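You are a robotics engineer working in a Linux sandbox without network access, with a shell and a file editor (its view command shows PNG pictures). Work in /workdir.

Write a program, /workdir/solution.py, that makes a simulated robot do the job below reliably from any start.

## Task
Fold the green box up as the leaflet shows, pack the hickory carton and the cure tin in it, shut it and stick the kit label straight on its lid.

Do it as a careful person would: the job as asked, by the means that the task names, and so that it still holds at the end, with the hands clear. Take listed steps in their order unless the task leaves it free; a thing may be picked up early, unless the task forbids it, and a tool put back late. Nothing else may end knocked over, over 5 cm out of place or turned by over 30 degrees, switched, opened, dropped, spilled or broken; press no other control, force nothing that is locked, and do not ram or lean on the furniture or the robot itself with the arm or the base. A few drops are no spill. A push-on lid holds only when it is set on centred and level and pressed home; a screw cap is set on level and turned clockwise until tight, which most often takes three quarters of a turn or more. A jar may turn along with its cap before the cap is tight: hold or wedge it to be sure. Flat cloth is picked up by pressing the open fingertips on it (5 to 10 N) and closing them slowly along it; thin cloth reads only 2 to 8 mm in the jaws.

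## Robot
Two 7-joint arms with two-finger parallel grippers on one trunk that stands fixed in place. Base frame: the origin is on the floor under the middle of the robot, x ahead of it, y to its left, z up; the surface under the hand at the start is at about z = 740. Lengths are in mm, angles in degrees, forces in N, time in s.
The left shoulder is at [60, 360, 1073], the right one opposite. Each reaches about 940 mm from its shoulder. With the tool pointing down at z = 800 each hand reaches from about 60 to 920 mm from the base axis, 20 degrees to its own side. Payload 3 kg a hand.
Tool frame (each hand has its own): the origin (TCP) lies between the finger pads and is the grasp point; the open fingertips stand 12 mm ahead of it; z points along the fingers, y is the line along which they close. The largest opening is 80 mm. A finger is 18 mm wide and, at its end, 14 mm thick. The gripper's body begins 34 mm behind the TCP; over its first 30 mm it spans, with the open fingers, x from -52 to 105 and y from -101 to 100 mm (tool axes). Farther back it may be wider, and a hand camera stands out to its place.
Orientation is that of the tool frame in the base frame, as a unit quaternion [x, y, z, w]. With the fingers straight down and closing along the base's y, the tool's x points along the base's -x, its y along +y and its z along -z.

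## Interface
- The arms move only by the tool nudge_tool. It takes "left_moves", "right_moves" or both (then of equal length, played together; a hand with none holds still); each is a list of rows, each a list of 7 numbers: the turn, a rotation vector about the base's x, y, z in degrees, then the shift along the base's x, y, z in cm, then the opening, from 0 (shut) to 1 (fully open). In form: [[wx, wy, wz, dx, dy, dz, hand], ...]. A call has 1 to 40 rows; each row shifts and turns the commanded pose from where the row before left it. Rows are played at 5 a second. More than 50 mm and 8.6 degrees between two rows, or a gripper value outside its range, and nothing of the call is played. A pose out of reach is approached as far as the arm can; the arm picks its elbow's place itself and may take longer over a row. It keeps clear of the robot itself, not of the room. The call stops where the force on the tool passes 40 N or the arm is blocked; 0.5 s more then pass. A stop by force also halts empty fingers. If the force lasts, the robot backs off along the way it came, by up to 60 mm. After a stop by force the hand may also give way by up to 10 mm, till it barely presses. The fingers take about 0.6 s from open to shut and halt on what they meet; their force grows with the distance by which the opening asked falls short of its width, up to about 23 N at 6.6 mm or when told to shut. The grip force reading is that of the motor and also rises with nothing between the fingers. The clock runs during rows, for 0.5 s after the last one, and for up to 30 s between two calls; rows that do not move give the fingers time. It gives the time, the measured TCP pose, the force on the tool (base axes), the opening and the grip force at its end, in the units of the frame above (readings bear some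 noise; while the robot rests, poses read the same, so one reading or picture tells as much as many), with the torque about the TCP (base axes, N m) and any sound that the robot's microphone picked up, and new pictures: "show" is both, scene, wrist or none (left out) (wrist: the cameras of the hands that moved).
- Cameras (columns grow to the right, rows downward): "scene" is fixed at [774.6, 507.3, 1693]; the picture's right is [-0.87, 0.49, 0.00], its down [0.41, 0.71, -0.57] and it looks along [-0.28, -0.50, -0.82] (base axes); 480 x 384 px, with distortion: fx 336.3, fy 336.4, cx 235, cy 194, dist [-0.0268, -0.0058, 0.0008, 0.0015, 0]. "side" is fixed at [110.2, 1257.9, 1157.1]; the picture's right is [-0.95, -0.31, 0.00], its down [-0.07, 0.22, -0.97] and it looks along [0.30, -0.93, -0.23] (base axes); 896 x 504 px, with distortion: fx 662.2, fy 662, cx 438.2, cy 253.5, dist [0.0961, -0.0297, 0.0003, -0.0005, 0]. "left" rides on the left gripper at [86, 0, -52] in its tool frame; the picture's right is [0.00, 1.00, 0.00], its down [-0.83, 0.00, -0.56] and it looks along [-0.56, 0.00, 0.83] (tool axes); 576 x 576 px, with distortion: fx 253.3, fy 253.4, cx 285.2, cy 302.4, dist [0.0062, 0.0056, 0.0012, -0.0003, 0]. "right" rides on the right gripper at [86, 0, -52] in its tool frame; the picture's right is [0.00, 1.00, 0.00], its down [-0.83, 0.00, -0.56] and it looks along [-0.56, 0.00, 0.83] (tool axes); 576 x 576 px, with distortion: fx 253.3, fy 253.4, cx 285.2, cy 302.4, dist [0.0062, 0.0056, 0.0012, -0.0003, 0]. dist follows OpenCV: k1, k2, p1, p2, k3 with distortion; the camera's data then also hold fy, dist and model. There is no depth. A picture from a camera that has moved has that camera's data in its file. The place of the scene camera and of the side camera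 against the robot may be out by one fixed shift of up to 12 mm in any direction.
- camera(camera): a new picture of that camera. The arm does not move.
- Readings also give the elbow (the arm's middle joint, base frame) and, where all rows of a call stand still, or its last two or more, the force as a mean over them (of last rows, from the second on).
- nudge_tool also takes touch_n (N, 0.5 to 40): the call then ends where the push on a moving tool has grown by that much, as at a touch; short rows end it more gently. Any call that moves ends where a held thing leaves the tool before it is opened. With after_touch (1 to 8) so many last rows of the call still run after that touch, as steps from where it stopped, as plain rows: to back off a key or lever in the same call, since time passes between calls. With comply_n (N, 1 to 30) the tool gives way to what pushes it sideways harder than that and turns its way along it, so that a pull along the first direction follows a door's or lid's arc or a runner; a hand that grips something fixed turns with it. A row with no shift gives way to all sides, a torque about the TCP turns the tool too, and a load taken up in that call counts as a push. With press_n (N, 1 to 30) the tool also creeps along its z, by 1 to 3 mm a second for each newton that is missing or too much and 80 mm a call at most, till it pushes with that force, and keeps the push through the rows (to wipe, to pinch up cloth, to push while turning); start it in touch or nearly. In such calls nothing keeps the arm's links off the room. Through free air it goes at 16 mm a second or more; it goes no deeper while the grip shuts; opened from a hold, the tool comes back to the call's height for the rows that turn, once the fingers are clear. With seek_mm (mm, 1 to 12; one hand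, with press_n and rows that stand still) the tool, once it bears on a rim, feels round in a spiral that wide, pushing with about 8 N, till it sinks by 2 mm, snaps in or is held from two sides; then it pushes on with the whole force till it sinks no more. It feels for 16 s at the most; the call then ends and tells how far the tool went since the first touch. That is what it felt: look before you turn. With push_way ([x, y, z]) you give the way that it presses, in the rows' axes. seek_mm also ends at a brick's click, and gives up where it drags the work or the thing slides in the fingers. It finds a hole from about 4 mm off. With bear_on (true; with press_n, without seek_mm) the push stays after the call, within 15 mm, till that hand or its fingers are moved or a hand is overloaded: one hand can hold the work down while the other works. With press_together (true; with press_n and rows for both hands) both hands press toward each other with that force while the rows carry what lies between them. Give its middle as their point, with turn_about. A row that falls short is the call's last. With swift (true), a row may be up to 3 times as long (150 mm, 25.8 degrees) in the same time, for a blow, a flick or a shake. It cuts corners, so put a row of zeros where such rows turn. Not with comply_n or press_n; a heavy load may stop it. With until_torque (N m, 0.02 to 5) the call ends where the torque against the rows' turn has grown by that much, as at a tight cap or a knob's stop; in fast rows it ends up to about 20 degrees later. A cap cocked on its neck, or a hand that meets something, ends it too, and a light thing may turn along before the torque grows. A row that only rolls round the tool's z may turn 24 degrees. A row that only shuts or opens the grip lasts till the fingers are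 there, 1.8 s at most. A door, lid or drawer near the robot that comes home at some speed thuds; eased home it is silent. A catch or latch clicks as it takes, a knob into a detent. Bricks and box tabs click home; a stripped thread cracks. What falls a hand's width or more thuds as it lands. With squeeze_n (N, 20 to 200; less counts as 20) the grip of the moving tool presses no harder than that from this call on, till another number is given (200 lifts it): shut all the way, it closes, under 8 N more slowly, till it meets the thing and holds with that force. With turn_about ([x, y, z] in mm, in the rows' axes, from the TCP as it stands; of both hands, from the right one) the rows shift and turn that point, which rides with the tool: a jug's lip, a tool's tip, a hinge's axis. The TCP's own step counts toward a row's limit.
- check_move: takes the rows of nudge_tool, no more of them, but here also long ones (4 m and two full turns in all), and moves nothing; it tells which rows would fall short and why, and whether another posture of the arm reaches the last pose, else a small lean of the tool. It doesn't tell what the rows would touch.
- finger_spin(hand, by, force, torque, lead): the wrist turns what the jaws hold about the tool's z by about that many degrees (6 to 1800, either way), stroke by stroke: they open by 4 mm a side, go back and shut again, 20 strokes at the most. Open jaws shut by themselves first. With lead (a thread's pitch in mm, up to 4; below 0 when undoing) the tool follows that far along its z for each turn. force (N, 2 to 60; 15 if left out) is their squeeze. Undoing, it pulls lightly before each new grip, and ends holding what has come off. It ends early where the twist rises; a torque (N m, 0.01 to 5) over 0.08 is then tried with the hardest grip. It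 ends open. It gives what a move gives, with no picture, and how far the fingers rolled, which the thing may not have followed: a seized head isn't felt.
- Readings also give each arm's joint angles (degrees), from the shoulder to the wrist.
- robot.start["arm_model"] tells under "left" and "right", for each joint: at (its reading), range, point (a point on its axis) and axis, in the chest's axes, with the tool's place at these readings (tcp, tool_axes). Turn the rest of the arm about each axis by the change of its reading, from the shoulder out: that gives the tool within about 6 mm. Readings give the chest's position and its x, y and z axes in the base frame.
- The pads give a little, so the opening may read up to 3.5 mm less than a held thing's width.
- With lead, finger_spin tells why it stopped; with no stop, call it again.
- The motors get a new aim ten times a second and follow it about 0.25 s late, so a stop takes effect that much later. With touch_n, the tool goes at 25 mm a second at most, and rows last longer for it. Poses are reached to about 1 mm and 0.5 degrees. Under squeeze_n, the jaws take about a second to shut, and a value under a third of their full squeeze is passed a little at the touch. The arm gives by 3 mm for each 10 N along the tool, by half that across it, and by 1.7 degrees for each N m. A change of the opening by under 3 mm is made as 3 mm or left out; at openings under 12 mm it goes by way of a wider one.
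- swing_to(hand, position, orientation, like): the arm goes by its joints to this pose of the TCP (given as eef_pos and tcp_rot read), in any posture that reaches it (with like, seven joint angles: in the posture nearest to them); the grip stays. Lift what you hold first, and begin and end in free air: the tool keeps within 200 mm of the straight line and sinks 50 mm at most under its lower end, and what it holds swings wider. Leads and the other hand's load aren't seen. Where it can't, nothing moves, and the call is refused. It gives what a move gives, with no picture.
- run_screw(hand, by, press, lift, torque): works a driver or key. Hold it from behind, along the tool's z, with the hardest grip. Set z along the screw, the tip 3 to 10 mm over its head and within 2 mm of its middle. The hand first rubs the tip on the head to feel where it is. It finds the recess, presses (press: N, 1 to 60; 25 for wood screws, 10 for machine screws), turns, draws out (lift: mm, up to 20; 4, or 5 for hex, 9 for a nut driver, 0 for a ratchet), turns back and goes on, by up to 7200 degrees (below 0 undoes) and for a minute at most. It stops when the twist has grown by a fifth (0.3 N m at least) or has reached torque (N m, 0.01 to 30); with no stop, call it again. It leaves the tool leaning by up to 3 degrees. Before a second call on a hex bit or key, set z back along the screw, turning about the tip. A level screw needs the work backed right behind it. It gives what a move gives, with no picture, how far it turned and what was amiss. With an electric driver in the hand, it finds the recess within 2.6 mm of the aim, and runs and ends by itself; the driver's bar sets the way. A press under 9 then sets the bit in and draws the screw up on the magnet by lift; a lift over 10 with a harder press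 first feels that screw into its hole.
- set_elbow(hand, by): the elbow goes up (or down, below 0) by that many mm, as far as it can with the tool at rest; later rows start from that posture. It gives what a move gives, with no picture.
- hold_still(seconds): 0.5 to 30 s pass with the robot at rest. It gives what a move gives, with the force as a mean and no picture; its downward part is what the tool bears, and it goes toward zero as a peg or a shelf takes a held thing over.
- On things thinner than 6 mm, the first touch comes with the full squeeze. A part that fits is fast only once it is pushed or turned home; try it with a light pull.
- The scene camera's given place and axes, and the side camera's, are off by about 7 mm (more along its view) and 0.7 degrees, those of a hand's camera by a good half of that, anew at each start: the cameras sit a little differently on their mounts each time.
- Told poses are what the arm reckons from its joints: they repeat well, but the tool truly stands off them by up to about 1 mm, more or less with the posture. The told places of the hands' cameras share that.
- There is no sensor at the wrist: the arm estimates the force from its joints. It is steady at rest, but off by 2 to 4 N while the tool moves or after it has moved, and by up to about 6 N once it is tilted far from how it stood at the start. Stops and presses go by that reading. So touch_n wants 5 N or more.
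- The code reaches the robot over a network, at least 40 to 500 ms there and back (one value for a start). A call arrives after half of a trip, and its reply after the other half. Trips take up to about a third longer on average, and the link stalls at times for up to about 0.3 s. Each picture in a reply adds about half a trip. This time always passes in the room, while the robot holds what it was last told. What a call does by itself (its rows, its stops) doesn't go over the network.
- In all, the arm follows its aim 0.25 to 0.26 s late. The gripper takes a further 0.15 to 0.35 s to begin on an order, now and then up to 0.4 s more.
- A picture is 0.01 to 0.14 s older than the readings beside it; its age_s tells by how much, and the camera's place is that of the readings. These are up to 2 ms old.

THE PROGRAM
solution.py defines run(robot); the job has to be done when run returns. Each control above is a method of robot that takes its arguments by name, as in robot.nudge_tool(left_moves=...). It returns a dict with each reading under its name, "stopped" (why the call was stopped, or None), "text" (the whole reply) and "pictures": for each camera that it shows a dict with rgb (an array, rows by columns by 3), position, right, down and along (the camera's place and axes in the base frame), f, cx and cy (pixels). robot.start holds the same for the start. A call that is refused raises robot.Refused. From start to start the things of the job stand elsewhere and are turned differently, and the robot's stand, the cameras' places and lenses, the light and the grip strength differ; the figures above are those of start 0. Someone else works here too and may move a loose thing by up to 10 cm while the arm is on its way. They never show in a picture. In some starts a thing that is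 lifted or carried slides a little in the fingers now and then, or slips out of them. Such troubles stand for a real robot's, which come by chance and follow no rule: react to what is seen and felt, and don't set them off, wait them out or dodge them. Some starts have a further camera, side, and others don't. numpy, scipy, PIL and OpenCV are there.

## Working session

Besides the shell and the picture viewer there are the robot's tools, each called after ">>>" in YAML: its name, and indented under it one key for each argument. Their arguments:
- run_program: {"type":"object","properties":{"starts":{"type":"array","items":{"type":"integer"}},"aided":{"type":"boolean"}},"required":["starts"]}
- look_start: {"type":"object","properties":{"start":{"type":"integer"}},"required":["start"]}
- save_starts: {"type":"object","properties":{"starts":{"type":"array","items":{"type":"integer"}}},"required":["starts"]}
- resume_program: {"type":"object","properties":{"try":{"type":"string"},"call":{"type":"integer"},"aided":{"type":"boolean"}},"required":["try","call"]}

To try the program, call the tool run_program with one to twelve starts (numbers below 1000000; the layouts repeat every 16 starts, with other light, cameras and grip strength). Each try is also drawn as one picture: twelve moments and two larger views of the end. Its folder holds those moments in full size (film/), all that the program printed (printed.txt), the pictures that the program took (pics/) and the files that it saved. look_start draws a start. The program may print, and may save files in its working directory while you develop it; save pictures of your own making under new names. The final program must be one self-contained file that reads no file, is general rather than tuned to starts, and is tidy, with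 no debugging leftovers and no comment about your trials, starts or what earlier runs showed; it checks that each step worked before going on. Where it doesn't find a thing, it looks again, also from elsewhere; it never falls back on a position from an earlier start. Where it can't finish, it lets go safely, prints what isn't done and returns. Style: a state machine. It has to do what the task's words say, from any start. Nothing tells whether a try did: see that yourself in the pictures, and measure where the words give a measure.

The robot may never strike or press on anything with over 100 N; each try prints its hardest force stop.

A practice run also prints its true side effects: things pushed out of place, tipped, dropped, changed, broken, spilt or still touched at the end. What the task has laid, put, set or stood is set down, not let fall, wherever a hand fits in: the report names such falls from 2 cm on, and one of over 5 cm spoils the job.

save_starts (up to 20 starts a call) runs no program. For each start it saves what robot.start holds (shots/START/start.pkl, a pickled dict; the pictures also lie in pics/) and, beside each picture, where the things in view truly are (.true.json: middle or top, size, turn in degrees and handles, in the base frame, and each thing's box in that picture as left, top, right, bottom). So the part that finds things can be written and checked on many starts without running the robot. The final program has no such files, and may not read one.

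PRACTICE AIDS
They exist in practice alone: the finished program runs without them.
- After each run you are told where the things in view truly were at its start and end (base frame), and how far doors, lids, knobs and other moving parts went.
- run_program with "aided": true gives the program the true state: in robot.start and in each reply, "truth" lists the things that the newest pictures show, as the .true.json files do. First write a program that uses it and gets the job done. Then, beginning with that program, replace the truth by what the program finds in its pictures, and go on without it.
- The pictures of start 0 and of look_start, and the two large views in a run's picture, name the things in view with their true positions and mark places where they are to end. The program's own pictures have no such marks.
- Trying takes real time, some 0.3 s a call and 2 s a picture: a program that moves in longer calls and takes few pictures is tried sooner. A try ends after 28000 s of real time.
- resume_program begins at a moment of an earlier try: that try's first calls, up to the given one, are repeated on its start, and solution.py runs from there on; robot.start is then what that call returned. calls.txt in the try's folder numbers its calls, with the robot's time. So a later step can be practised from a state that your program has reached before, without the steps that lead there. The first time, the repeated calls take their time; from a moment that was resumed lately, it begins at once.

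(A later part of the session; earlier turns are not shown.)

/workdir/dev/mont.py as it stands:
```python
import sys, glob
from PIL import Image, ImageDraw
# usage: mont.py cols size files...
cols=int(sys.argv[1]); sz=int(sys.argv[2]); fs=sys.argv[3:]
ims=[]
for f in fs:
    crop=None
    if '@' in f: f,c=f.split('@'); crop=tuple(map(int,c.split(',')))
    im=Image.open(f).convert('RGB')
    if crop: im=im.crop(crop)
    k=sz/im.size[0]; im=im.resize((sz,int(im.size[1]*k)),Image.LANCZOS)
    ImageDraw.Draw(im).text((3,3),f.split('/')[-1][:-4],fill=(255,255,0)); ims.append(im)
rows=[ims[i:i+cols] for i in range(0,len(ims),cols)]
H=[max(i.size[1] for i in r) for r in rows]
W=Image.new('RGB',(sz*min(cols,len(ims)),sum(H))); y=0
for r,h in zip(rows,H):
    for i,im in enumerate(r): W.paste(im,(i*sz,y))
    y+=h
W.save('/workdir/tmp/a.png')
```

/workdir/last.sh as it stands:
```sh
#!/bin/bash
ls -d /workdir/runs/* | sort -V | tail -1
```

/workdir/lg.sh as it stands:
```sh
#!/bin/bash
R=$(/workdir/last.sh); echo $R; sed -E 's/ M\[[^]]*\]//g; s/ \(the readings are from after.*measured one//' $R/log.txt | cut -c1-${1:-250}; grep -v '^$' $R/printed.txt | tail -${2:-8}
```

>>> resume_program:
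  try: "035_start13"
  call: 33
  aided: true

```text
start 13: the program ran to its end; ended at 134 s after 26 calls; force stops 0; side effects: ck box right inner is still touched; picture: runs/037_start13/film.png
truly, at the start (base frame, mm): green box middle [557.0, 101.0, 741.0], turned -84.0 degrees; hickory carton middle [721.0, 413.0, 750.0], turned -80.0 degrees; green box inside top [561.0, 101.0, 743.0], turned -84.0 degrees; cure tin middle [501.0, 439.0, 750.0], turned 119.0 degrees; kit label middle [673.0, -256.0, 815.0], turned -63.0 degrees; green box right wall top middle [577.0, -75.0, 741.0], turned to 0.0 degrees (shut 90.0, open 0.0); green box right inner wall middle [581.0, -110.0, 741.0], turned to 0.0 degrees (shut 90.0, open 0.0); green box right outer wall middle [573.0, -40.0, 741.0], turned to 0.0 degrees (shut 90.0, open 0.0); green box right front ear middle [475.0, -44.0, 741.0], turned to -0.0 degrees (shut 90.0, open 0.0); green box right back ear middle [669.0, -23.0, 741.0], turned to 0.0 degrees (shut 90.0, open 0.0); label feeder middle [697.0, -245.0, 777.0], turned -63.0 degrees; green box front wall middle [459.0, 90.0, 741.0], turned to 0.0 degrees (shut 90.0, open 0.0); green box back wall middle [656.0, 111.0, 741.0], turned to -0.0 degrees (shut 90.0, open 0.0); green box left inner wall middle [534.0, 311.0, 741.0], turned to 0.0 degrees (shut 90.0, open 0.0); green box right lid wing middle [767.0, 2.0, 741.0], turned to 0.0 degrees (shut 90.0, open 0.0); green box left wall top middle [538.0, 276.0, 741.0], turned to 0.0 degrees (shut 90.0, open 0.0)
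truly, at the end (base frame, mm): green box middle [481.0, 147.0, 742.0], turned -58.0 degrees; hickory carton middle [620.0, 515.0, 750.0], turned -90.0 degrees; green box inside top [484.0, 149.0, 743.0], turned -58.0 degrees; cure tin middle [480.0, 516.0, 750.0], turned 90.0 degrees; kit label middle [673.0, -256.0, 815.0], turned -63.0 degrees; green box right inner wall middle [594.0, -32.0, 741.0], turned to 0.2 degrees (shut 90.0, open 0.0); green box right wall top middle [575.0, -3.0, 741.0], turned to -0.2 degrees (shut 90.0, open 0.0); green box right outer wall middle [556.0, 28.0, 742.0], turned to 0.0 degrees (shut 90.0, open 0.0); green box right front ear middle [486.0, -10.0, 770.0], turned to -0.9 degrees (shut 90.0, open 0.0); green box right back ear middle [635.0, 85.0, 749.0], turned to 0.0 degrees (shut 90.0, open 0.0); green box lid middle [643.0, 250.0, 774.0], turned to -0.3 degrees (shut 90.0, open 0.0); green box right lid wing middle [709.0, 148.0, 774.0], turned to 0.0 degrees (shut 90.0, open 0.0); green box tuck flap middle [720.0, 299.0, 797.0], turned to 0.0 degrees (shut 90.0, open 0.0); green box back wall middle [563.0, 199.0, 750.0], turned to 14.5 degrees (shut 90.0, open 0.0); label feeder middle [697.0, -245.0, 777.0], turned -63.0 degrees; green box front wall middle [414.0, 104.0, 771.0], turned to 67.0 degrees (shut 90.0, open 0.0)
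truly, parts that move: green box right wall top turns from 90 (shut) to 0 (open) degrees: 0 at the start, -0.3 to 0 on the way, -0.2 at the end; green box right inner wall turns from 90 (shut) to 0 (open) degrees: 0 at the start, -0.4 to 0.2 on the way, 0.2 at the end; green box right outer wall turns from 90 (shut) to 0 (open) degrees: 0 at the start, 0 to 1 on the way, 0 at the end; green box right front ear turns from 90 (shut) to 0 (open) degrees: -0 at the start, -9 to -0 on the way, -0.9 at the end; green box right back ear turns from 90 (shut) to 0 (open) degrees: 0 at the start, 0 to 0 on the way, 0 at the end; green box front wall turns from 90 (shut) to 0 (open) degrees: 0 at the start, 0 to 139.6 on the way, 67 at the end; green box back wall turns from 90 (shut) to 0 (open) degrees: -0 at the start, -0 to 41.2 on the way, 14.5 at the end; green box left inner wall turns from 90 (shut) to 0 (open) degrees: 0 at the start, 0 to 0 on the way, 0 at the end
```

```bash
cd /workdir; ./lg.sh | grep -v '^#[0-9]*  t=.*[^P]$' 
```

```text
/workdir/runs/037_start13
frame [494.0 162.0 740.0] [-0.0 -0.0 -62.0]
#3 pinch t=87 | r tip[58.6 -66.5 42.4] F[-1.6 0.0 1.3] g2.8/21 ## F=89.8 RFe=-0.9 box [1.4 0.4 2.0] yaw -62 tilt 0
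#5 touch card t=90 | l tip[-39.8 84.4 8.3] F[0.4 0.3 1.4] g79.8/0 TOUCH ## F=89.9 RFe=-0.9 box [0.9 -0.5 1.0] yaw -62 tilt 0
#6 bear t=92 | l tip[-39.6 84.5 7.9] F[-4.5 -6.3 23.7] g79.8/0 ## F=89.5 RFe=-0.9 box [1.4 0.4 2.0] yaw -62 tilt 0
#7 floor up t=94 | r tip[60.0 -58.2 90.1] F[-2.4 2.7 -4.6] g2.8/21 ## F=68.1 B=20.6 RFe=-0.9 LO=1.2 RO=1.0 box [2.3 4.4 25.0] yaw -62 tilt 21
#8 floor up t=96 | r tip[59.8 -22.6 130.1] F[-4.1 1.6 -4.9] g2.8/21 ## F=62.3 B=41.2 RFe=-0.9 LO=1.2 RO=1.0 box [2.2 16.9 46.0] yaw -62 tilt 42
#9 floor up t=98 | r tip[59.9 -22.5 130.1] F[-4.8 2.1 -5.5] g2.8/21 || right hand out of reach, approached as far as the arm can: row 1 (row 1: the arm would meet the other arm; short by 7.0 mm and 3.0 degrees) ## F=62.4 B=41.2 RFe=-0.9 LO=1.2 RO=1.0
#10 floor back t=100 | r tip[58.3 -93.5 89.5] F[-8.9 16.1 -7.9] g6.6/21 ## F=34.9 B=23.0 RFe=-0.9 LO=1.0 RO=0.9 box [4.4 -4.6 28.0] yaw -65 tilt 23
#11 holder off t=103 | l tip[-113.7 222.6 163.3] F[2.5 -0.6 0.3] g0.0/16 ## F=52.8 B=19.3 lid=0.6 LFe=-0.9 RFe=-0.9 box [2.1 -23.8 26.0] yaw -62 tilt 20
#12 floor down t=106 | r tip[59.7 -117.2 32.7] F[1.2 -1.6 21.9] g3.2/21 ## F=65.0 B=14.5 LFe=-0.9 RFe=-0.9 box [2.7 -35.4 2.0] yaw -62 tilt 0
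#13 let go t=109 | r tip[60.7 -64.2 103.9] F[-1.1 0.0 0.9] g56.4/0 ## F=66.9 B=15.7 LFe=-0.9 RFe=-0.9 box [3.1 -19.8 20.0] yaw -60 tilt 16
frame [478.0 150.0 740.0] [-0.0 -0.0 -60.0]
#16 touch card t=115 | r tip[222.3 0.2 5.3] F[-1.1 -0.3 1.5] g80.0/0 TOUCH ## F=67.0 B=14.5 RFe=-0.9 box [3.6 0.2 2.0] yaw -58 tilt 0
#17 bear t=117 | r tip[222.3 0.7 4.9] F[-1.4 -5.1 18.5] g80.0/0 ## F=67.0 B=14.5 RFe=-0.9 box [4.1 1.1 2.0] yaw -58 tilt 0
#18 behind t=120 | l tip[30.6 294.0 90.1] F[1.0 -1.1 0.9] g0.0/17 ## B=14.5 RFe=-0.9 box [4.1 1.1 2.0] yaw -58 tilt 0
#19 arc 50 t=122 | l tip[30.4 237.5 160.1] F[0.8 -0.4 -0.3] g0.0/16 ## B=14.5 RFe=-0.9 box [4.1 1.1 2.0] yaw -58 tilt 0
#20 arc 70 t=124 | l tip[30.4 161.8 207.7] F[1.4 1.0 -0.5] g0.0/17 ## F=67.0 B=14.5 RFe=-0.9 box [4.1 1.1 2.0] yaw -58 tilt 0
#21 arc 90 t=125 | l tip[30.2 75.0 225.4] F[0.3 0.4 -0.3] g0.0/16 ## F=67.0 B=14.5 RFe=-0.9 box [4.1 1.1 2.0] yaw -58 tilt 0
#22 arc 110 t=127 | l tip[30.9 -2.7 212.0] F[1.6 0.2 1.9] g0.0/16 ## F=67.0 B=14.5 LFe=-0.9 RFe=-0.9 box [4.1 1.1 2.0] yaw -58 tilt 0
#23 arc 130 t=129 | l tip[31.0 -71.4 172.6] F[-1.1 -0.7 0.7] g0.0/16 ## F=67.0 B=14.5 LFe=-0.9 RFe=-0.9 box [4.1 1.1 2.0] yaw -58 tilt 0
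#24 arc 150 t=130 | l tip[30.7 -122.7 111.1] F[1.0 0.3 2.3] g0.0/16 ## F=67.0 B=14.5 LFe=-0.9 RFe=-0.9 box [4.1 1.1 2.0] yaw -58 tilt 0
#25 back t=134 | l tip[29.8 150.2 215.5] F[1.7 -2.6 3.0] g0.0/16 ## F=67.0 B=14.5 RFe=-0.9 box [4.1 1.1 2.0] yaw -58 tilt 0
```

```bash
cd /workdir; ls runs/037_start13/film; python3 dev/mont.py 2 700 runs/037_start13/film/0[2-5]*.png
```

```text
00_0s.png
01_11s.png
02_22s.png
03_34s.png
04_45s.png
05_57s.png
06_71s.png
07_84s.png
08_97s.png
09_109s.png
10_122s.png
11_134s.png
```

View /workdir/tmp/a.png

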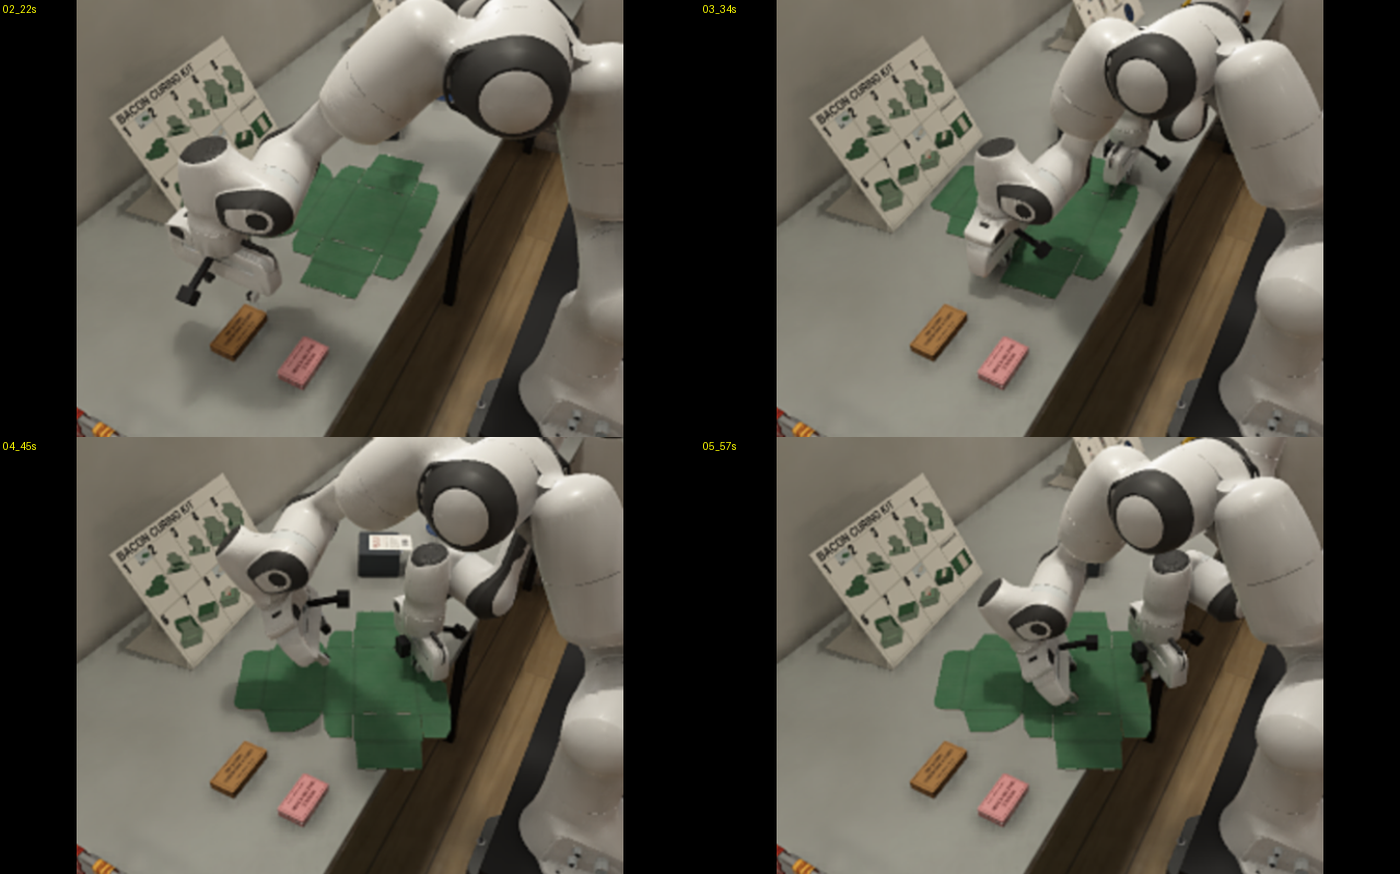

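```bash
cd /workdir && ls && cat dev/lib.py && cat dev/s1.py && cat dev/x.py && cat mk.sh lg.sh
```

```text
__pycache__
dev
last.sh
lg.sh
mk.sh
pics
runs
shots
solution.py
start0
tmp
import numpy as np, os, pickle, time
from scipy.spatial.transform import Rotation as Rot, Slerp
np.set_printoptions(precision=1, suppress=True, linewidth=200, formatter={'float': lambda x: '%.1f' % x, 'int': str})
A = lambda *a: np.array(a if len(a) > 1 else a[0], float)
def unit(v):
    v = A(v); return v/np.linalg.norm(v)
def frame(z, x):
    z = unit(z); x = A(x); x = unit(x - z*(x@z))
    return Rot.from_matrix(np.c_[x, np.cross(z, x), z])
def rot(axis, deg): return Rot.from_rotvec(unit(axis)*deg, degrees=True)
X, Y, Z = np.eye(3)
sind = lambda a: np.sin(np.radians(a)); cosd = lambda a: np.cos(np.radians(a))
SHORT = {'front wall':'F','back wall':'B','lid':'lid','tuck flap':'tuck','left front ear':'LFe','right front ear':'RFe','left back ear':'LBe','right back ear':'RBe',
 'left outer wall':'LO','right outer wall':'RO','left wall top':'LT','right wall top':'RT','left inner wall':'LI','right inner wall':'RI','left lid wing':'Lw','right lid wing':'Rw'}
_f = open('log.txt', 'w')
def print(*a):
    _f.write(' '.join(str(x) for x in a)+'\n'); _f.flush()
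class Bot:
    def __init__(s, robot):
        s.robot = robot; s.r = robot.start; s.n = 0
        s.op = {h: min(1, max(0, s.r[h+'_finger_gap']/80)) for h in ('left', 'right')}
        for h in s.op:
            if s.r[h+'_finger_gap'] < 1.5: s.op[h] = 0
        s.truth = {}; s.cmd = {}; s.note(s.r)
        s.c = A(0,0,0); s.B = Rot.identity()
    def note(s, r):
        s.r = r
        s.fresh = {t['name']: t for t in r.get('truth') or []}
        s.truth.update(s.fresh)
    def box_from_truth(s):
        b = s.truth['green box']; s.c = A(b['centre'][0], b['centre'][1], 740); 
        ys = []
        yaw = b['yaw']
        s.B = rot(Z, yaw)
    def pose(s, h):
        return s.B.inv().apply(A(s.r[h+'_eef_pos'])-s.c), s.B.inv()*Rot.from_quat(s.r[h+'_tcp_rot'])
    def tip(s, h):
        p, R = s.pose(h); return p + R.apply([0,0,12])
    def force(s, h): return s.B.inv().apply(s.r[h+'_force'])
    def rows(s, left=None, right=None, step=30, ang=7, loaded=()):
        ways = {h: w for h, w in (('left', left), ('right', right)) if w}
        n = max(len(w) for w in ways.values())
        cur = {h: s.cmd[h] if h in loaded and s.cmd.get(h) else s.pose(h) for h in ways}; op = dict(s.op); out = {h: [] for h in ways}
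        for i in range(n):
            seg = {}; k = 1
            for h, w in ways.items():
                wp = w[min(i, len(w)-1)]
                p = cur[h][0] if wp[0] is None else A(wp[0]); R = cur[h][1] if len(wp) < 2 or wp[1] is None else wp[1]
                o = wp[2] if len(wp) > 2 and wp[2] is not None else op[h]
                d = s.B.apply(p-cur[h][0]); rv = s.B.apply((R*cur[h][1].inv()).as_rotvec(degrees=True))
                seg[h] = (d, rv, o); cur[h] = (p, R); op[h] = o
                k = max(k, int(np.ceil(np.linalg.norm(d)/step)), int(np.ceil(np.linalg.norm(rv)/ang)))
            for h, (d, rv, o) in seg.items():
                out[h] += [[float(x) for x in list(rv/k)+list(d/k/10)+[o]]]*k
        s.end = cur
        return out, op
    def go(s, left=None, right=None, step=30, ang=7, tag='', loaded=(), **kw):
        out, op = s.rows(left, right, step, ang, loaded)
        n = len(next(iter(out.values())))
        for i in range(0, n, 40):
            k = dict(kw)
            if i+40 < n: k.pop('show', None)
            r = s.robot.nudge_tool(**{h+'_moves': v[i:i+40] for h, v in out.items()}, **k)
            s.n += 1; s.note(r)
            if r['stopped']: break
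        s.op = op
        for h in out: s.cmd[h] = None if r['stopped'] or 'press_n' in kw else s.end[h]
        s.log(tag, out.keys())
        return r
    def call(s, name, **kw):
        r = getattr(s.robot, name)(**kw); s.n += 1
        if name != 'check_move' and 'left_eef_pos' in r: s.note(r)
        return r
    def look(s, cam):
        r = s.robot.camera(camera=cam); s.n += 1
        s.fresh = {t['name']: t for t in r.get('truth') or []}; s.truth.update(s.fresh)
        return r
    def angles(s):
        return ' '.join('%s=%.1f' % (v, s.fresh['green box '+k]['now']) for k, v in SHORT.items() if 'green box '+k in s.fresh and abs(s.fresh['green box '+k]['now']) > 0.5) or '-'
    def log(s, tag, hands=('left', 'right')):
        r = s.r; t = '#%d %s t=%.0f' % (s.n, tag, r['time_s'])
        for h in hands:
            t += ' | %s tip%s F%s M%s g%.1f/%.0f' % (h[0], s.tip(h), s.force(h), (s.B.inv().apply(r[h+'_wrist_torque'])*1000).astype(int), r[h+'_finger_gap'], r[h+'_finger_force'])
        if r['stopped']: t += ' TOUCH' if 'as much as was asked' in r['stopped'] else ' STOP: ' + str(r['stopped'])[:200]
        extra = [l for l in r['text'].split('\n') if not l.startswith(('left_', 'right_', 'time_s', 'chest', 'left joints', 'right joints', 'stops so far')) and l.strip() and l != r['stopped']]
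        if extra: t += ' || ' + ' / '.join(extra)[:300]
        b = s.fresh.get('green box')
        print(t, '##', s.angles(), ('box %s yaw %.0f tilt %s' % (s.B.inv().apply(A(b['centre'])-s.c), b['yaw'], b['tilt'])) if b else '')
def T(tip, R, op=None):
    """waypoint from the middle of the fingertips"""
    return (A(tip) - R.apply([0,0,12]), R, op)
def part(b, name):
    t = b.truth['green box '+name]
    return b.B.inv().apply(A(t['pivot'])-b.c), b.B.inv().apply(t['axis']), t['now']
def fit_frame(b):
    """box frame from the floor's true centre and the hinge axes"""
    t = b.truth['green box']; b.c = A(t['centre'][0], t['centre'][1], 740); b.B = rot(Z, t['yaw'])
    L, Rr = b.truth.get('green box left inner wall'), b.truth.get('green box right inner wall')
    if L and Rr and abs(L['now']) < 1 and abs(Rr['now']) < 1:
        d = A(Rr['pivot'])-A(L['pivot']); yaw = np.degrees(np.arctan2(d[1], d[0]))
        if abs((yaw-t['yaw']+180) % 360-180) < 1: b.B = rot(Z, yaw)
    print('frame', b.c, b.B.as_rotvec(degrees=True))
def hold(b, h, at, R, n=20, op=0, high=110):
    b.go(**{h: [T((at[0], at[1], 14), R, op)]}, step=45)
    b.go(**{h: [T((at[0], at[1], -5), R, op)]}, step=2, touch_n=5, tag='touch card')
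    b.go(**{h: [(None,)]*5}, press_n=n, push_way=[0,0,-1], bear_on=True, tag='bear')
def ang(b, n): 
    t = b.fresh.get('green box '+n); return t['now'] if t else np.nan
def E(pt, R, off, op=0):
    """waypoint that puts the finger's point off (tool axes, from the fingertips' middle) at pt"""
    return T(A(pt)-R.apply(off), R, op)
H = {-1: 'left', 1: 'right'}
DOWN = frame(-Z, -Y)          # jaws along u, camera to the front
def OUT(s): return frame(-Z, s*X)   # jaws along v, camera outward
def up(b, hands, z=150):
    b.go(**{h: [(A(*b.pose(h)[0][:2], max(z, b.pose(h)[0][2])), None)] for h in hands}, step=40)
def support(R, n): return 9*abs(R.apply(X)@n)+14*abs(R.apply(Y)@n)
def level(b, hands):
    b.go(**{h: [(None,)]*4 for h in hands}, press_n=6, push_way=[0,0,-1], tag='level')
    return {h: b.tip(h)[2] for h in hands}
def drag(b, x, y, yaw):
    fit_frame(b); c0 = b.c.copy(); y0 = b.B.as_rotvec(degrees=True)[2]; turn = (yaw-y0+180) % 360-180
    b.c = A(0,0,740); b.B = Rot.identity(); c0[2] = 0; c1 = A(x, y, 0)
    R = {-1: frame(-Z, -X), 1: frame(-Z, -X)}; k = -1 if turn > 0 else 1
    def P(s, t, z, play=2):
        B = rot(Z, y0+turn*t); nu, nv = B.apply(s*X), B.apply(s*k*Y)
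        return c0+(c1-c0)*t+nu*(168+support(R[s], nu)+play)+nv*(64+support(R[s], nv)+play)+z*Z
    b.go(**{H[s]: [T(P(s,0,120,-45), R[s], 0), T(P(s,0,8,-45), R[s], 0)] for s in H}, step=45)
    b.go(**{H[s]: [T(P(s,0,3.5,-45), R[s], 0)] for s in H}, step=4, tag='near')
    z = level(b, H.values()); z = {s: z[H[s]]-3+0.9 for s in H}
    b.go(**{H[s]: [T(P(s,0,12,-45), R[s], 0), T(P(s,0,12,10), R[s], 0), T(P(s,0,6,10), R[s], 0)] for s in H}, step=20)
    b.go(**{H[s]: [T(P(s,0,z[s],10), R[s], 0), (None,), T(P(s,0,z[s]), R[s], 0)] for s in H}, step=3, tag='cage')
    b.go(**{H[s]: [T(P(s,t,z[s]), R[s], 0) for t in np.linspace(0,1,7)[1:]] for s in H}, step=8, loaded=H.values(), tag='drag')
    b.go(**{H[s]: [T(P(s,1,z[s]+2,8), R[s], 0), T(P(s,1,120,8), R[s], 0)] for s in H}, step=40)
    fit_frame(b)
def lean_in(b, h, way, at, R, toe, want, first):
    """push the toe on from at along way until the edge bears on it"""
    b.go(**{h: [E(at, R, toe), (None,)]}, step=5); f0 = b.force(h); d = first
    for _ in range(5):
        b.go(**{h: [E(at+way*d, R, toe), (None,)]}, step=4, loaded=[h], tag='push %.1f' % d)
        n = -(b.force(h)-f0)@way
        if n > want-1: break
        d += max(1.5, 0.7*(want-n))
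    return d
def front(b):
    RL = rot(X,-35)*DOWN; U = 30
    R0 = rot(Z,20)*DOWN; toe = max((A(-9,s*14,0) for s in (1,-1)), key=lambda t: R0.apply(t)[1])
    b.go(left=[T((-40,120,130), RL, 1)], right=[T((U,-75,110), R0, 0)], step=45)
    b.go(right=[T((U,-75,8), R0, 0)], step=45); b.go(right=[T((U,-75,3.5), R0, 0)], step=4)
    z0 = level(b, ['right'])['right']-3
    b.go(right=[T((U,-75,10), R0, 0), E((U,-140,8), R0, toe)], step=30)
    hold(b, 'left', (-22,22), RL, 21, op=1)
    fit_frame(b)
    d = lean_in(b, 'right', Y, A(U,-138,z0), R0, toe, 9, 12)
    edge = (b.tip('right')+R0.apply(toe))[1]; vh = edge+65; r0 = vh-(-138+d)
    print('edge', edge, 'r0', r0)
    P = lambda a, r: A(U, vh-r*cosd(a), z0+r*sind(a))
    b.go(right=[E(P(a,r0), R0, toe) for a in range(3,46,3)], step=4, loaded=['right'], tag='arc')
    Q = lambda a, r: A(U, vh-r*cosd(a)-1.5*sind(a), 1.5+r*sind(a)-1.5*cosd(a)); toe = A(-9,0,0)
    b.go(right=[E(Q(30,68), DOWN, toe), E(Q(15,80), DOWN, toe), E(Q(6,70), DOWN, toe)], step=10, tag='off')
    RA = lambda a: rot(X, np.interp(a, [80,130], [0,22]))*DOWN
    b.go(right=[E(Q(8,60), DOWN, toe)]+[E(Q(a,55), RA(a), toe) for a in range(20,133,7)], step=10, tag='over')
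    for a in (138, 144, 150, 156, 162):
        b.go(right=[E(Q(a,55), RA(a), toe), (None,)], step=10, loaded=['right'], tag='over %d' % a)
        if np.linalg.norm(b.force('right')) > 8: break
    b.go(right=[E(Q(a,55), RA(a), toe) for a in range(130,55,-12)]+[E(Q(60,120), DOWN, toe)], step=15, tag='back')
    b.go(left=[T((-22,40,130), RL, 1)], step=40, tag='free')
def about(p, axis, deg, w):
    """waypoint w turned about the line through p"""
    Q = rot(axis, deg); return (A(p)+Q.apply(w[0]-p), Q*w[1])+tuple(w[2:])
def pinch_front(b, s, u=60, z=42):
    h = H[s]; R = rot(Y, s*10)*OUT(s)
    b.go(**{h: [T((s*u,-72,110), R, 0.7), T((s*u,-70,z), R, 0.7), T((s*u,-66.6,z), R, 0.7)]}, step=30)
    b.go(**{h: [(None,None,0)]*2}, tag='pinch')
    return T((s*u,-66.6,z), R, 0)
def back1(b, top=62):
    fit_frame(b); RL = rot(X,-35)*DOWN
    b.go(left=[T((-40,95,100), RL, 1)], step=40)
    w = pinch_front(b, 1)
    hold(b, 'left', (-40,85), RL, 21, op=1)
    W = lambda a: about((0,66.6,1.5), -X, a, about((0,-66.6,1.5), X, min(a,26), w))
    for a0 in range(0, top, 21):
        b.go(right=[W(a) for a in range(a0+3, a0+22, 3)], step=12, loaded=['right'], tag='floor up')
    b.go(right=[W(a) for a in range(top, 29, -4)], step=15, loaded=['right'], tag='floor back')
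    b.go(left=[T((-70,100,40), RL, 1), T((-110,220,170), DOWN, 0)], step=30, tag='holder off')
    b.go(right=[W(a) for a in range(28, -1, -4)], step=15, loaded=['right'], tag='floor down')
    b.go(right=[(None,None,0.7)]*2+[(w[0]+70*Z, None)], step=30, tag='let go')
def back2(b, a0=30, U=30):
    fit_frame(b); RH = rot(Y,12)*OUT(1); toe = A(9,0,0); L = 252
    def P(a):
        o = np.interp(a, [a0, 90], [34, 24])
        return A(U, 66.6+L*cosd(a), L*sind(a)-o) if a < 90 else A(U, 66.6+(L-o)*cosd(a), (L-o)*sind(a))
    st = P(a0)+A(0,30,0)
    b.go(left=[E(st+90*Z, DOWN, toe)], right=[T((222,0,130), RH, 1)], step=45)
    hold(b, 'right', (222,0), RH, 20, op=1)
    b.go(left=[E(st, DOWN, toe), E(P(a0), DOWN, toe)], step=20, tag='behind')
    for a1 in range(a0, 150, 20):
        b.go(left=[E(P(a), DOWN, toe) for a in range(a1+5,a1+21,5)], step=25, loaded=['left'], tag='arc %d' % (a1+20))
    b.go(left=[E(P(a), DOWN, toe) for a in range(145,65,-8)], step=35, tag='back')
def world(b): b.c = A(0,0,740); b.B = Rot.identity()
def PSI(psi): return rot(Z, psi)*frame(-Z, -X)
def park(b, name, x, y, yaw):
    world(b); t = b.truth[name]; c = A(t['centre'][0], t['centre'][1], 0); w = t['size'][1]
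    psi = (t['yaw']+90) % 180-90; R = PSI(psi); z = t['centre'][2]-740-4
    b.go(left=[T(c+130*Z, R, 1), T(c+z*Z, R, 1)], step=40)
    b.go(left=[(None, None, (w-5)/80)]*2, tag='grip')
    p2 = psi+(yaw-psi+90) % 180-90; d = A(x, y, 0)
    b.go(left=[T(c+(z+32)*Z, R), T(d+(z+32)*Z, PSI(p2)), T(d+9*Z, PSI(p2))], step=30)
    b.go(left=[T(d+6.5*Z, PSI(p2)), (None,None,1), (None,None,1), T(d+130*Z, PSI(p2))], step=30, tag='parked')
def run(robot):
    b = Bot(robot)
    back1(b)
    back2(b)
    b.look('side')
#!/bin/bash
cd /workdir; cat dev/lib.py "$@" > solution.py; python3 -m py_compile solution.py
#!/bin/bash
R=$(/workdir/last.sh); echo $R; sed -E 's/ M\[[^]]*\]//g; s/ \(the readings are from after.*measured one//' $R/log.txt | cut -c1-${1:-250}; grep -v '^$' $R/printed.txt | tail -${2:-8}
```

```bash
cd /workdir && cat dev/kin.py && cat dev/mont.py dev/rect.py dev/truth.py; ls runs | tail -5; ls runs/037_start13; ls runs/037_start13/film
```

```text
"""offline arm + hand + box model"""
import numpy as np, pickle
from scipy.spatial.transform import Rotation as Rot
np.set_printoptions(precision=1, suppress=True, linewidth=200)
A = lambda *a: np.array(a if len(a) > 1 else a[0], float)
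unit = lambda v: A(v)/np.linalg.norm(v)
def frame(z, x):
    z = unit(z); x = A(x); x = unit(x - z*(x@z)); return Rot.from_matrix(np.c_[x, np.cross(z, x), z])
def rot(axis, deg): return Rot.from_rotvec(unit(axis)*deg, degrees=True)
X, Y, Z = np.eye(3)
sind = lambda a: np.sin(np.radians(a)); cosd = lambda a: np.cos(np.radians(a))
M = pickle.load(open('/workdir/shots/13/start.pkl','rb'))['arm_model']
def rod(a, t):
    K = np.array([[0,-a[2],a[1]],[a[2],0,-a[0]],[-a[1],a[0],0]]); return np.eye(3)+np.sin(t)*K+(1-np.cos(t))*K@K
def fk(h, q):
    m = M[h]; R = np.eye(3); p = np.zeros(3); ax = []; pts = []
    for i in range(7):
        a = unit(m['axis'][i]); o = A(m['point'][i]); ax.append(R@a); pts.append(R@o+p+A(0,0,1073))
        Q = rod(a, np.radians(q[i]-m['at'][i])); p = p+R@(o-Q@o); R = R@Q
    return R@A(m['tcp'])+p+A(0,0,1073), R@A(m['tool_axes']).T, A(ax), A(pts)
def ik(h, p, R, q0=None, n=60):
    m = M[h]; lim = A(m['range']); q = A(m['at'] if q0 is None else q0); mid = lim.mean(1); half = (lim[:,1]-lim[:,0])/2
    for k in range(n):
        t, Q, ax, pts = fk(h, q)
        e = np.r_[(p-t)/300, Rot.from_matrix(R.as_matrix()@Q.T).as_rotvec()]
        J = np.vstack([np.cross(ax, t-pts).T/300, ax.T])
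        Ji = J.T@np.linalg.inv(J@J.T+1e-3*np.eye(6))
        g = -((q-mid)/half)**7*0.5; g[2] -= q[2]/400
        dq = Ji@e+(np.eye(7)-np.linalg.pinv(J)@J)@g*(k < n-10)
        dq *= min(1, 0.3/np.abs(dq).max()) if np.abs(dq).max() else 1
        q = np.clip(q+np.degrees(dq), lim[:,0], lim[:,1])
    t, Q, ax, pts = fk(h, q)
    err = np.linalg.norm(p-t)+5*np.degrees(Rot.from_matrix(R.as_matrix()@Q.T).magnitude())
    mar = np.minimum(q-lim[:,0], lim[:,1]-q); mar[3] = min(q[3]-27, 174-q[3])
    return q, err, mar, pts
def cuboid(x, y, z, s=6):
    g = [np.linspace(a, b, max(2, int((b-a)/s)+1)) for a, b in (x, y, z)]
    P = np.stack(np.meshgrid(*g, indexing='ij'), -1); m = np.zeros(P.shape[:3], bool)
    m[[0,-1]] = 1; m[:,[0,-1]] = 1; m[:,:,[0,-1]] = 1
    return P[m]
def cyl(r, z0, z1):
    return A([[r*np.cos(a), r*np.sin(a), z] for a in np.linspace(0, 2*np.pi, 40) for z in np.arange(z0, z1, 8)])
def hand(gap):
    """point clouds, tool axes from the fingertips' middle"""
    return {'f+': cuboid((-9,9),(gap/2,gap/2+14),(-46,0),4), 'f-': cuboid((-9,9),(-gap/2-14,-gap/2),(-46,0),4),
      'body': cuboid((-31,31),(-101,100),(-112,-46)), 'block': cuboid((-52,-31),(-17,17),(-112,-54)),
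      'cam': np.r_[cuboid((80,106),(-14,14),(-80,-50)), cuboid((31,86),(-6,6),(-100,-75))], 'wrist': cyl(50,-290,-112)}
PAN = {'floor': (None, None, None, [(-108,-66.6),(108,-66.6),(108,66.6),(-108,66.6)]),
 'F': ('floor', (0,-66.6), -X, [(-105,-66.6),(105,-66.6),(105,-131.6),(-105,-131.6)]),
 'B': ('floor', (0,66.6), X, [(-105,66.6),(105,66.6),(105,131.6),(-105,131.6)]),
 'lid': ('B', (0,131.6), X, [(-97,131.6),(97,131.6),(97,261),(-97,261)]),
 'tuck': ('lid', (0,261), X, [(-95,261),(95,261),(95,300),(80,320),(-80,320),(-95,300)])}
for s, n in ((-1,'L'),(1,'R')):
    m = lambda P: [(s*u, v) for u, v in P]
    PAN[n+'O'] = ('floor', (s*108.2,0), -s*Y, m([(108.2,-68),(173.3,-68),(173.3,68),(108.2,68)]))
    PAN[n+'T'] = (n+'O', (s*173.3,0), -s*Y, m([(173.3,-66),(180.1,-66),(180.1,66),(173.3,66)]))
    PAN[n+'I'] = (n+'T', (s*180.1,0), -s*Y, m([(180.1,-64),(243,-61),(243,61),(180.1,64)]))
    PAN[n+'Fe'] = ('F', (s*105,0), -s*Y, m([(105,-70),(168,-70),(168,-118),(156,-128),(105,-130)]))
    PAN[n+'Be'] = ('B', (s*105,0), -s*Y, m([(105,70),(168,70),(168,118),(156,128),(105,130)]))
    PAN[n+'w'] = ('lid', (s*97,0), -s*Y, m([(97,133),(120,141),(143,164),(154,190),(154,235),(97,255)]))
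def panels(ang):
    T = {}
    for n, (par, o, ax, poly) in PAN.items():
        if par is None: T[n] = (np.eye(3), np.zeros(3)); continue
        R, p = T[par]; o = A(o[0], o[1], 1.5); Q = rod(ax, np.radians(ang.get(n, 0))); T[n] = (R@Q, p+R@(o-Q@o))
    return T
def pdist(P, poly):
    """distance of points (flat frame) from the 3 mm slab"""
    poly = A(poly); a = poly; b = np.roll(poly, -1, 0); d = b-a; q = P[:,None,:2]-a
    t = np.clip((q*d).sum(-1)/(d*d).sum(-1), 0, 1); e = np.linalg.norm(q-t[...,None]*d, axis=-1).min(1)
    cr = d[:,0]*q[...,1]-d[:,1]*q[...,0]; ins = (cr >= 0).all(1) | (cr <= 0).all(1)
    return np.hypot(np.where(ins, 0, e), P[:,2]-1.5)-1.5
def clear(tip, R, gap, ang, lim=12, skip=()):
    out = []; T = panels(ang)
    for k, C in hand(gap).items():
        P = R.apply(C)+tip
        if P[:,2].min() < lim and k[0] != 'f': out.append('%s-table %.0f' % (k, P[:,2].min()))
        for n, (Q, p) in T.items():
            if k[0] == 'f' and n in skip: continue
            d = pdist((P-p)@Q, PAN[n][3]).min()
            if d < lim: out.append('%s-%s %.0f' % (k, n, d))
    return out
def handhand(a, b):
    from scipy.spatial import cKDTree
    P, Q = [R.apply(np.vstack(list(hand(g).values())))+t for t, R, g in (a, b)]
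    return cKDTree(P).query(Q)[0].min(), np.linalg.norm(a[0]-a[1].apply([0,0,219])-b[0]+b[1].apply([0,0,219]))
def reach(h, path, x, y, yaw):
    """worst error and joint margin over a path of (tip, R) in the box frame"""
    B = rot(Z, yaw); q = None; worst = (99, 0); E = 0; zmin = 999
    for w in path:
        tip, R = w[:2]
        q, err, mar, pts = ik(h, B.apply(tip-R.apply([0,0,12]))+A(x,y,740), B*R, q, 80 if q is None else 25)
        E = max(E, err); worst = min(worst, (mar.min(), mar.argmin()+1)); zmin = min(zmin, pts[4,2]-740)
    return 'err%.0f m%.0f(j%d) wz%.0f' % (E, *worst, zmin)
import sys, glob
from PIL import Image, ImageDraw
# usage: mont.py cols size files...
cols=int(sys.argv[1]); sz=int(sys.argv[2]); fs=sys.argv[3:]
ims=[]
for f in fs:
    crop=None
    if '@' in f: f,c=f.split('@'); crop=tuple(map(int,c.split(',')))
    im=Image.open(f).convert('RGB')
    if crop: im=im.crop(crop)
    k=sz/im.size[0]; im=im.resize((sz,int(im.size[1]*k)),Image.LANCZOS)
    ImageDraw.Draw(im).text((3,3),f.split('/')[-1][:-4],fill=(255,255,0)); ims.append(im)
rows=[ims[i:i+cols] for i in range(0,len(ims),cols)]
H=[max(i.size[1] for i in r) for r in rows]
W=Image.new('RGB',(sz*min(cols,len(ims)),sum(H))); y=0
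for r,h in zip(rows,H):
    for i,im in enumerate(r): W.paste(im,(i*sz,y))
    y+=h
W.save('/workdir/tmp/a.png')
import numpy as np, cv2, pickle, json, sys
def project(c, P):
    d = np.asarray(P, float)-np.array(c['position']); z = d@np.array(c['along']); zz = np.where(z > 1, z, np.nan)
    x = d@np.array(c['right'])/zz; y = d@np.array(c['down'])/zz
    k1,k2,p1,p2,k3 = c['dist']; r2 = x*x+y*y; r2 = np.where(r2 < 3.5, r2, np.nan); g = 1+k1*r2+k2*r2**2+k3*r2**3
    return np.stack([c['f']*(x*g+2*p1*x*y+p2*(r2+2*x*x))+c['cx'], c['fy']*(y*g+p1*(r2+2*y*y)+2*p2*x*y)+c['cy']], -1)
def top(c, xr=(100,1100), yr=(-800,900), s=2.5, z=740):
    X, Y = np.meshgrid(np.arange(xr[1], xr[0], -s), np.arange(yr[1], yr[0], -s), indexing='ij')
    uv = np.nan_to_num(project(c, np.stack([X, Y, np.full_like(X, z)], -1)), nan=-9).astype(np.float32)
    return cv2.remap(np.ascontiguousarray(c['rgb']), uv[...,0], uv[...,1], cv2.INTER_LINEAR)
if __name__ == '__main__':
    ims = []
    for k in range(16):
        s = pickle.load(open('/workdir/shots/%d/start.pkl'%k,'rb')); im = top(s['pictures']['scene'], s=3.4).copy()
        for x in range(200,1100,200): cv2.line(im,(0,int((1100-x)/3.4)),(8,int((1100-x)/3.4)),(255,255,0),1); cv2.putText(im,str(x),(10,int((1100-x)/3.4)+3),0,0.3,(255,255,0))
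        for y in range(-600,900,200):
            cv2.putText(im,str(y),(int((900-y)/3.4)-10,290),0,0.3,(255,255,0))
            for x in range(200,1100,200): cv2.circle(im,(int((900-y)/3.4),int((1100-x)/3.4)),1,(255,0,0),-1)
        cv2.putText(im,str(k),(470,15),0,0.5,(255,255,0)); ims.append(im)
    cv2.imwrite('/workdir/tmp/a.png', np.vstack([np.hstack(ims[i:i+4]) for i in range(0,16,4)])[...,::-1])
import json,glob
def load(f):
    d=json.load(open(f)); return d if isinstance(d,list) else d['things']
def start(s):
    T={}
    for f in glob.glob('/workdir/shots/%d/pics/*.true.json'%s):
        for t in load(f): T[t['name']]=t
    return T
if __name__=='__main__':
    for s in range(16):
        T=start(s)
        g=lambda n: ('(%4d,%4d,%3d y%4d)'%(*T[n]['centre'],T[n]['yaw'])) if n in T else '-'
        print(s, 'box',g('green box'),'carton',g('hickory carton'),'tin',g('cure tin'),'label',g('kit label'),'feeder',g('label feeder'), 'side' if glob.glob('shots/%d/pics/*side.png'%s) else '')
    print([k for k in T])
033_start13
034_start13
035_start13
036_start13
037_start13
calls.txt
film
film.png
log.txt
pics
printed.txt
solution.py
00_0s.png
01_11s.png
02_22s.png
03_34s.png
04_45s.png
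05_57s.png
06_71s.png
07_84s.png
08_97s.png
09_109s.png
10_122s.png
11_134s.png
```

```bash
cd /workdir && ls start0/pics tmp; python3 dev/mont.py 2 800 start0/pics/000_scene.png start0/pics/000_side.png start0/pics/000_left.png start0/pics/000_right.png
```

```text
start0/pics:
000_left.json
000_left.png
000_right.json
000_right.png
000_scene.json
000_scene.png
000_side.json
000_side.png

tmp:
a.png
b.png
geom.py
k1.py
scenes.png
```

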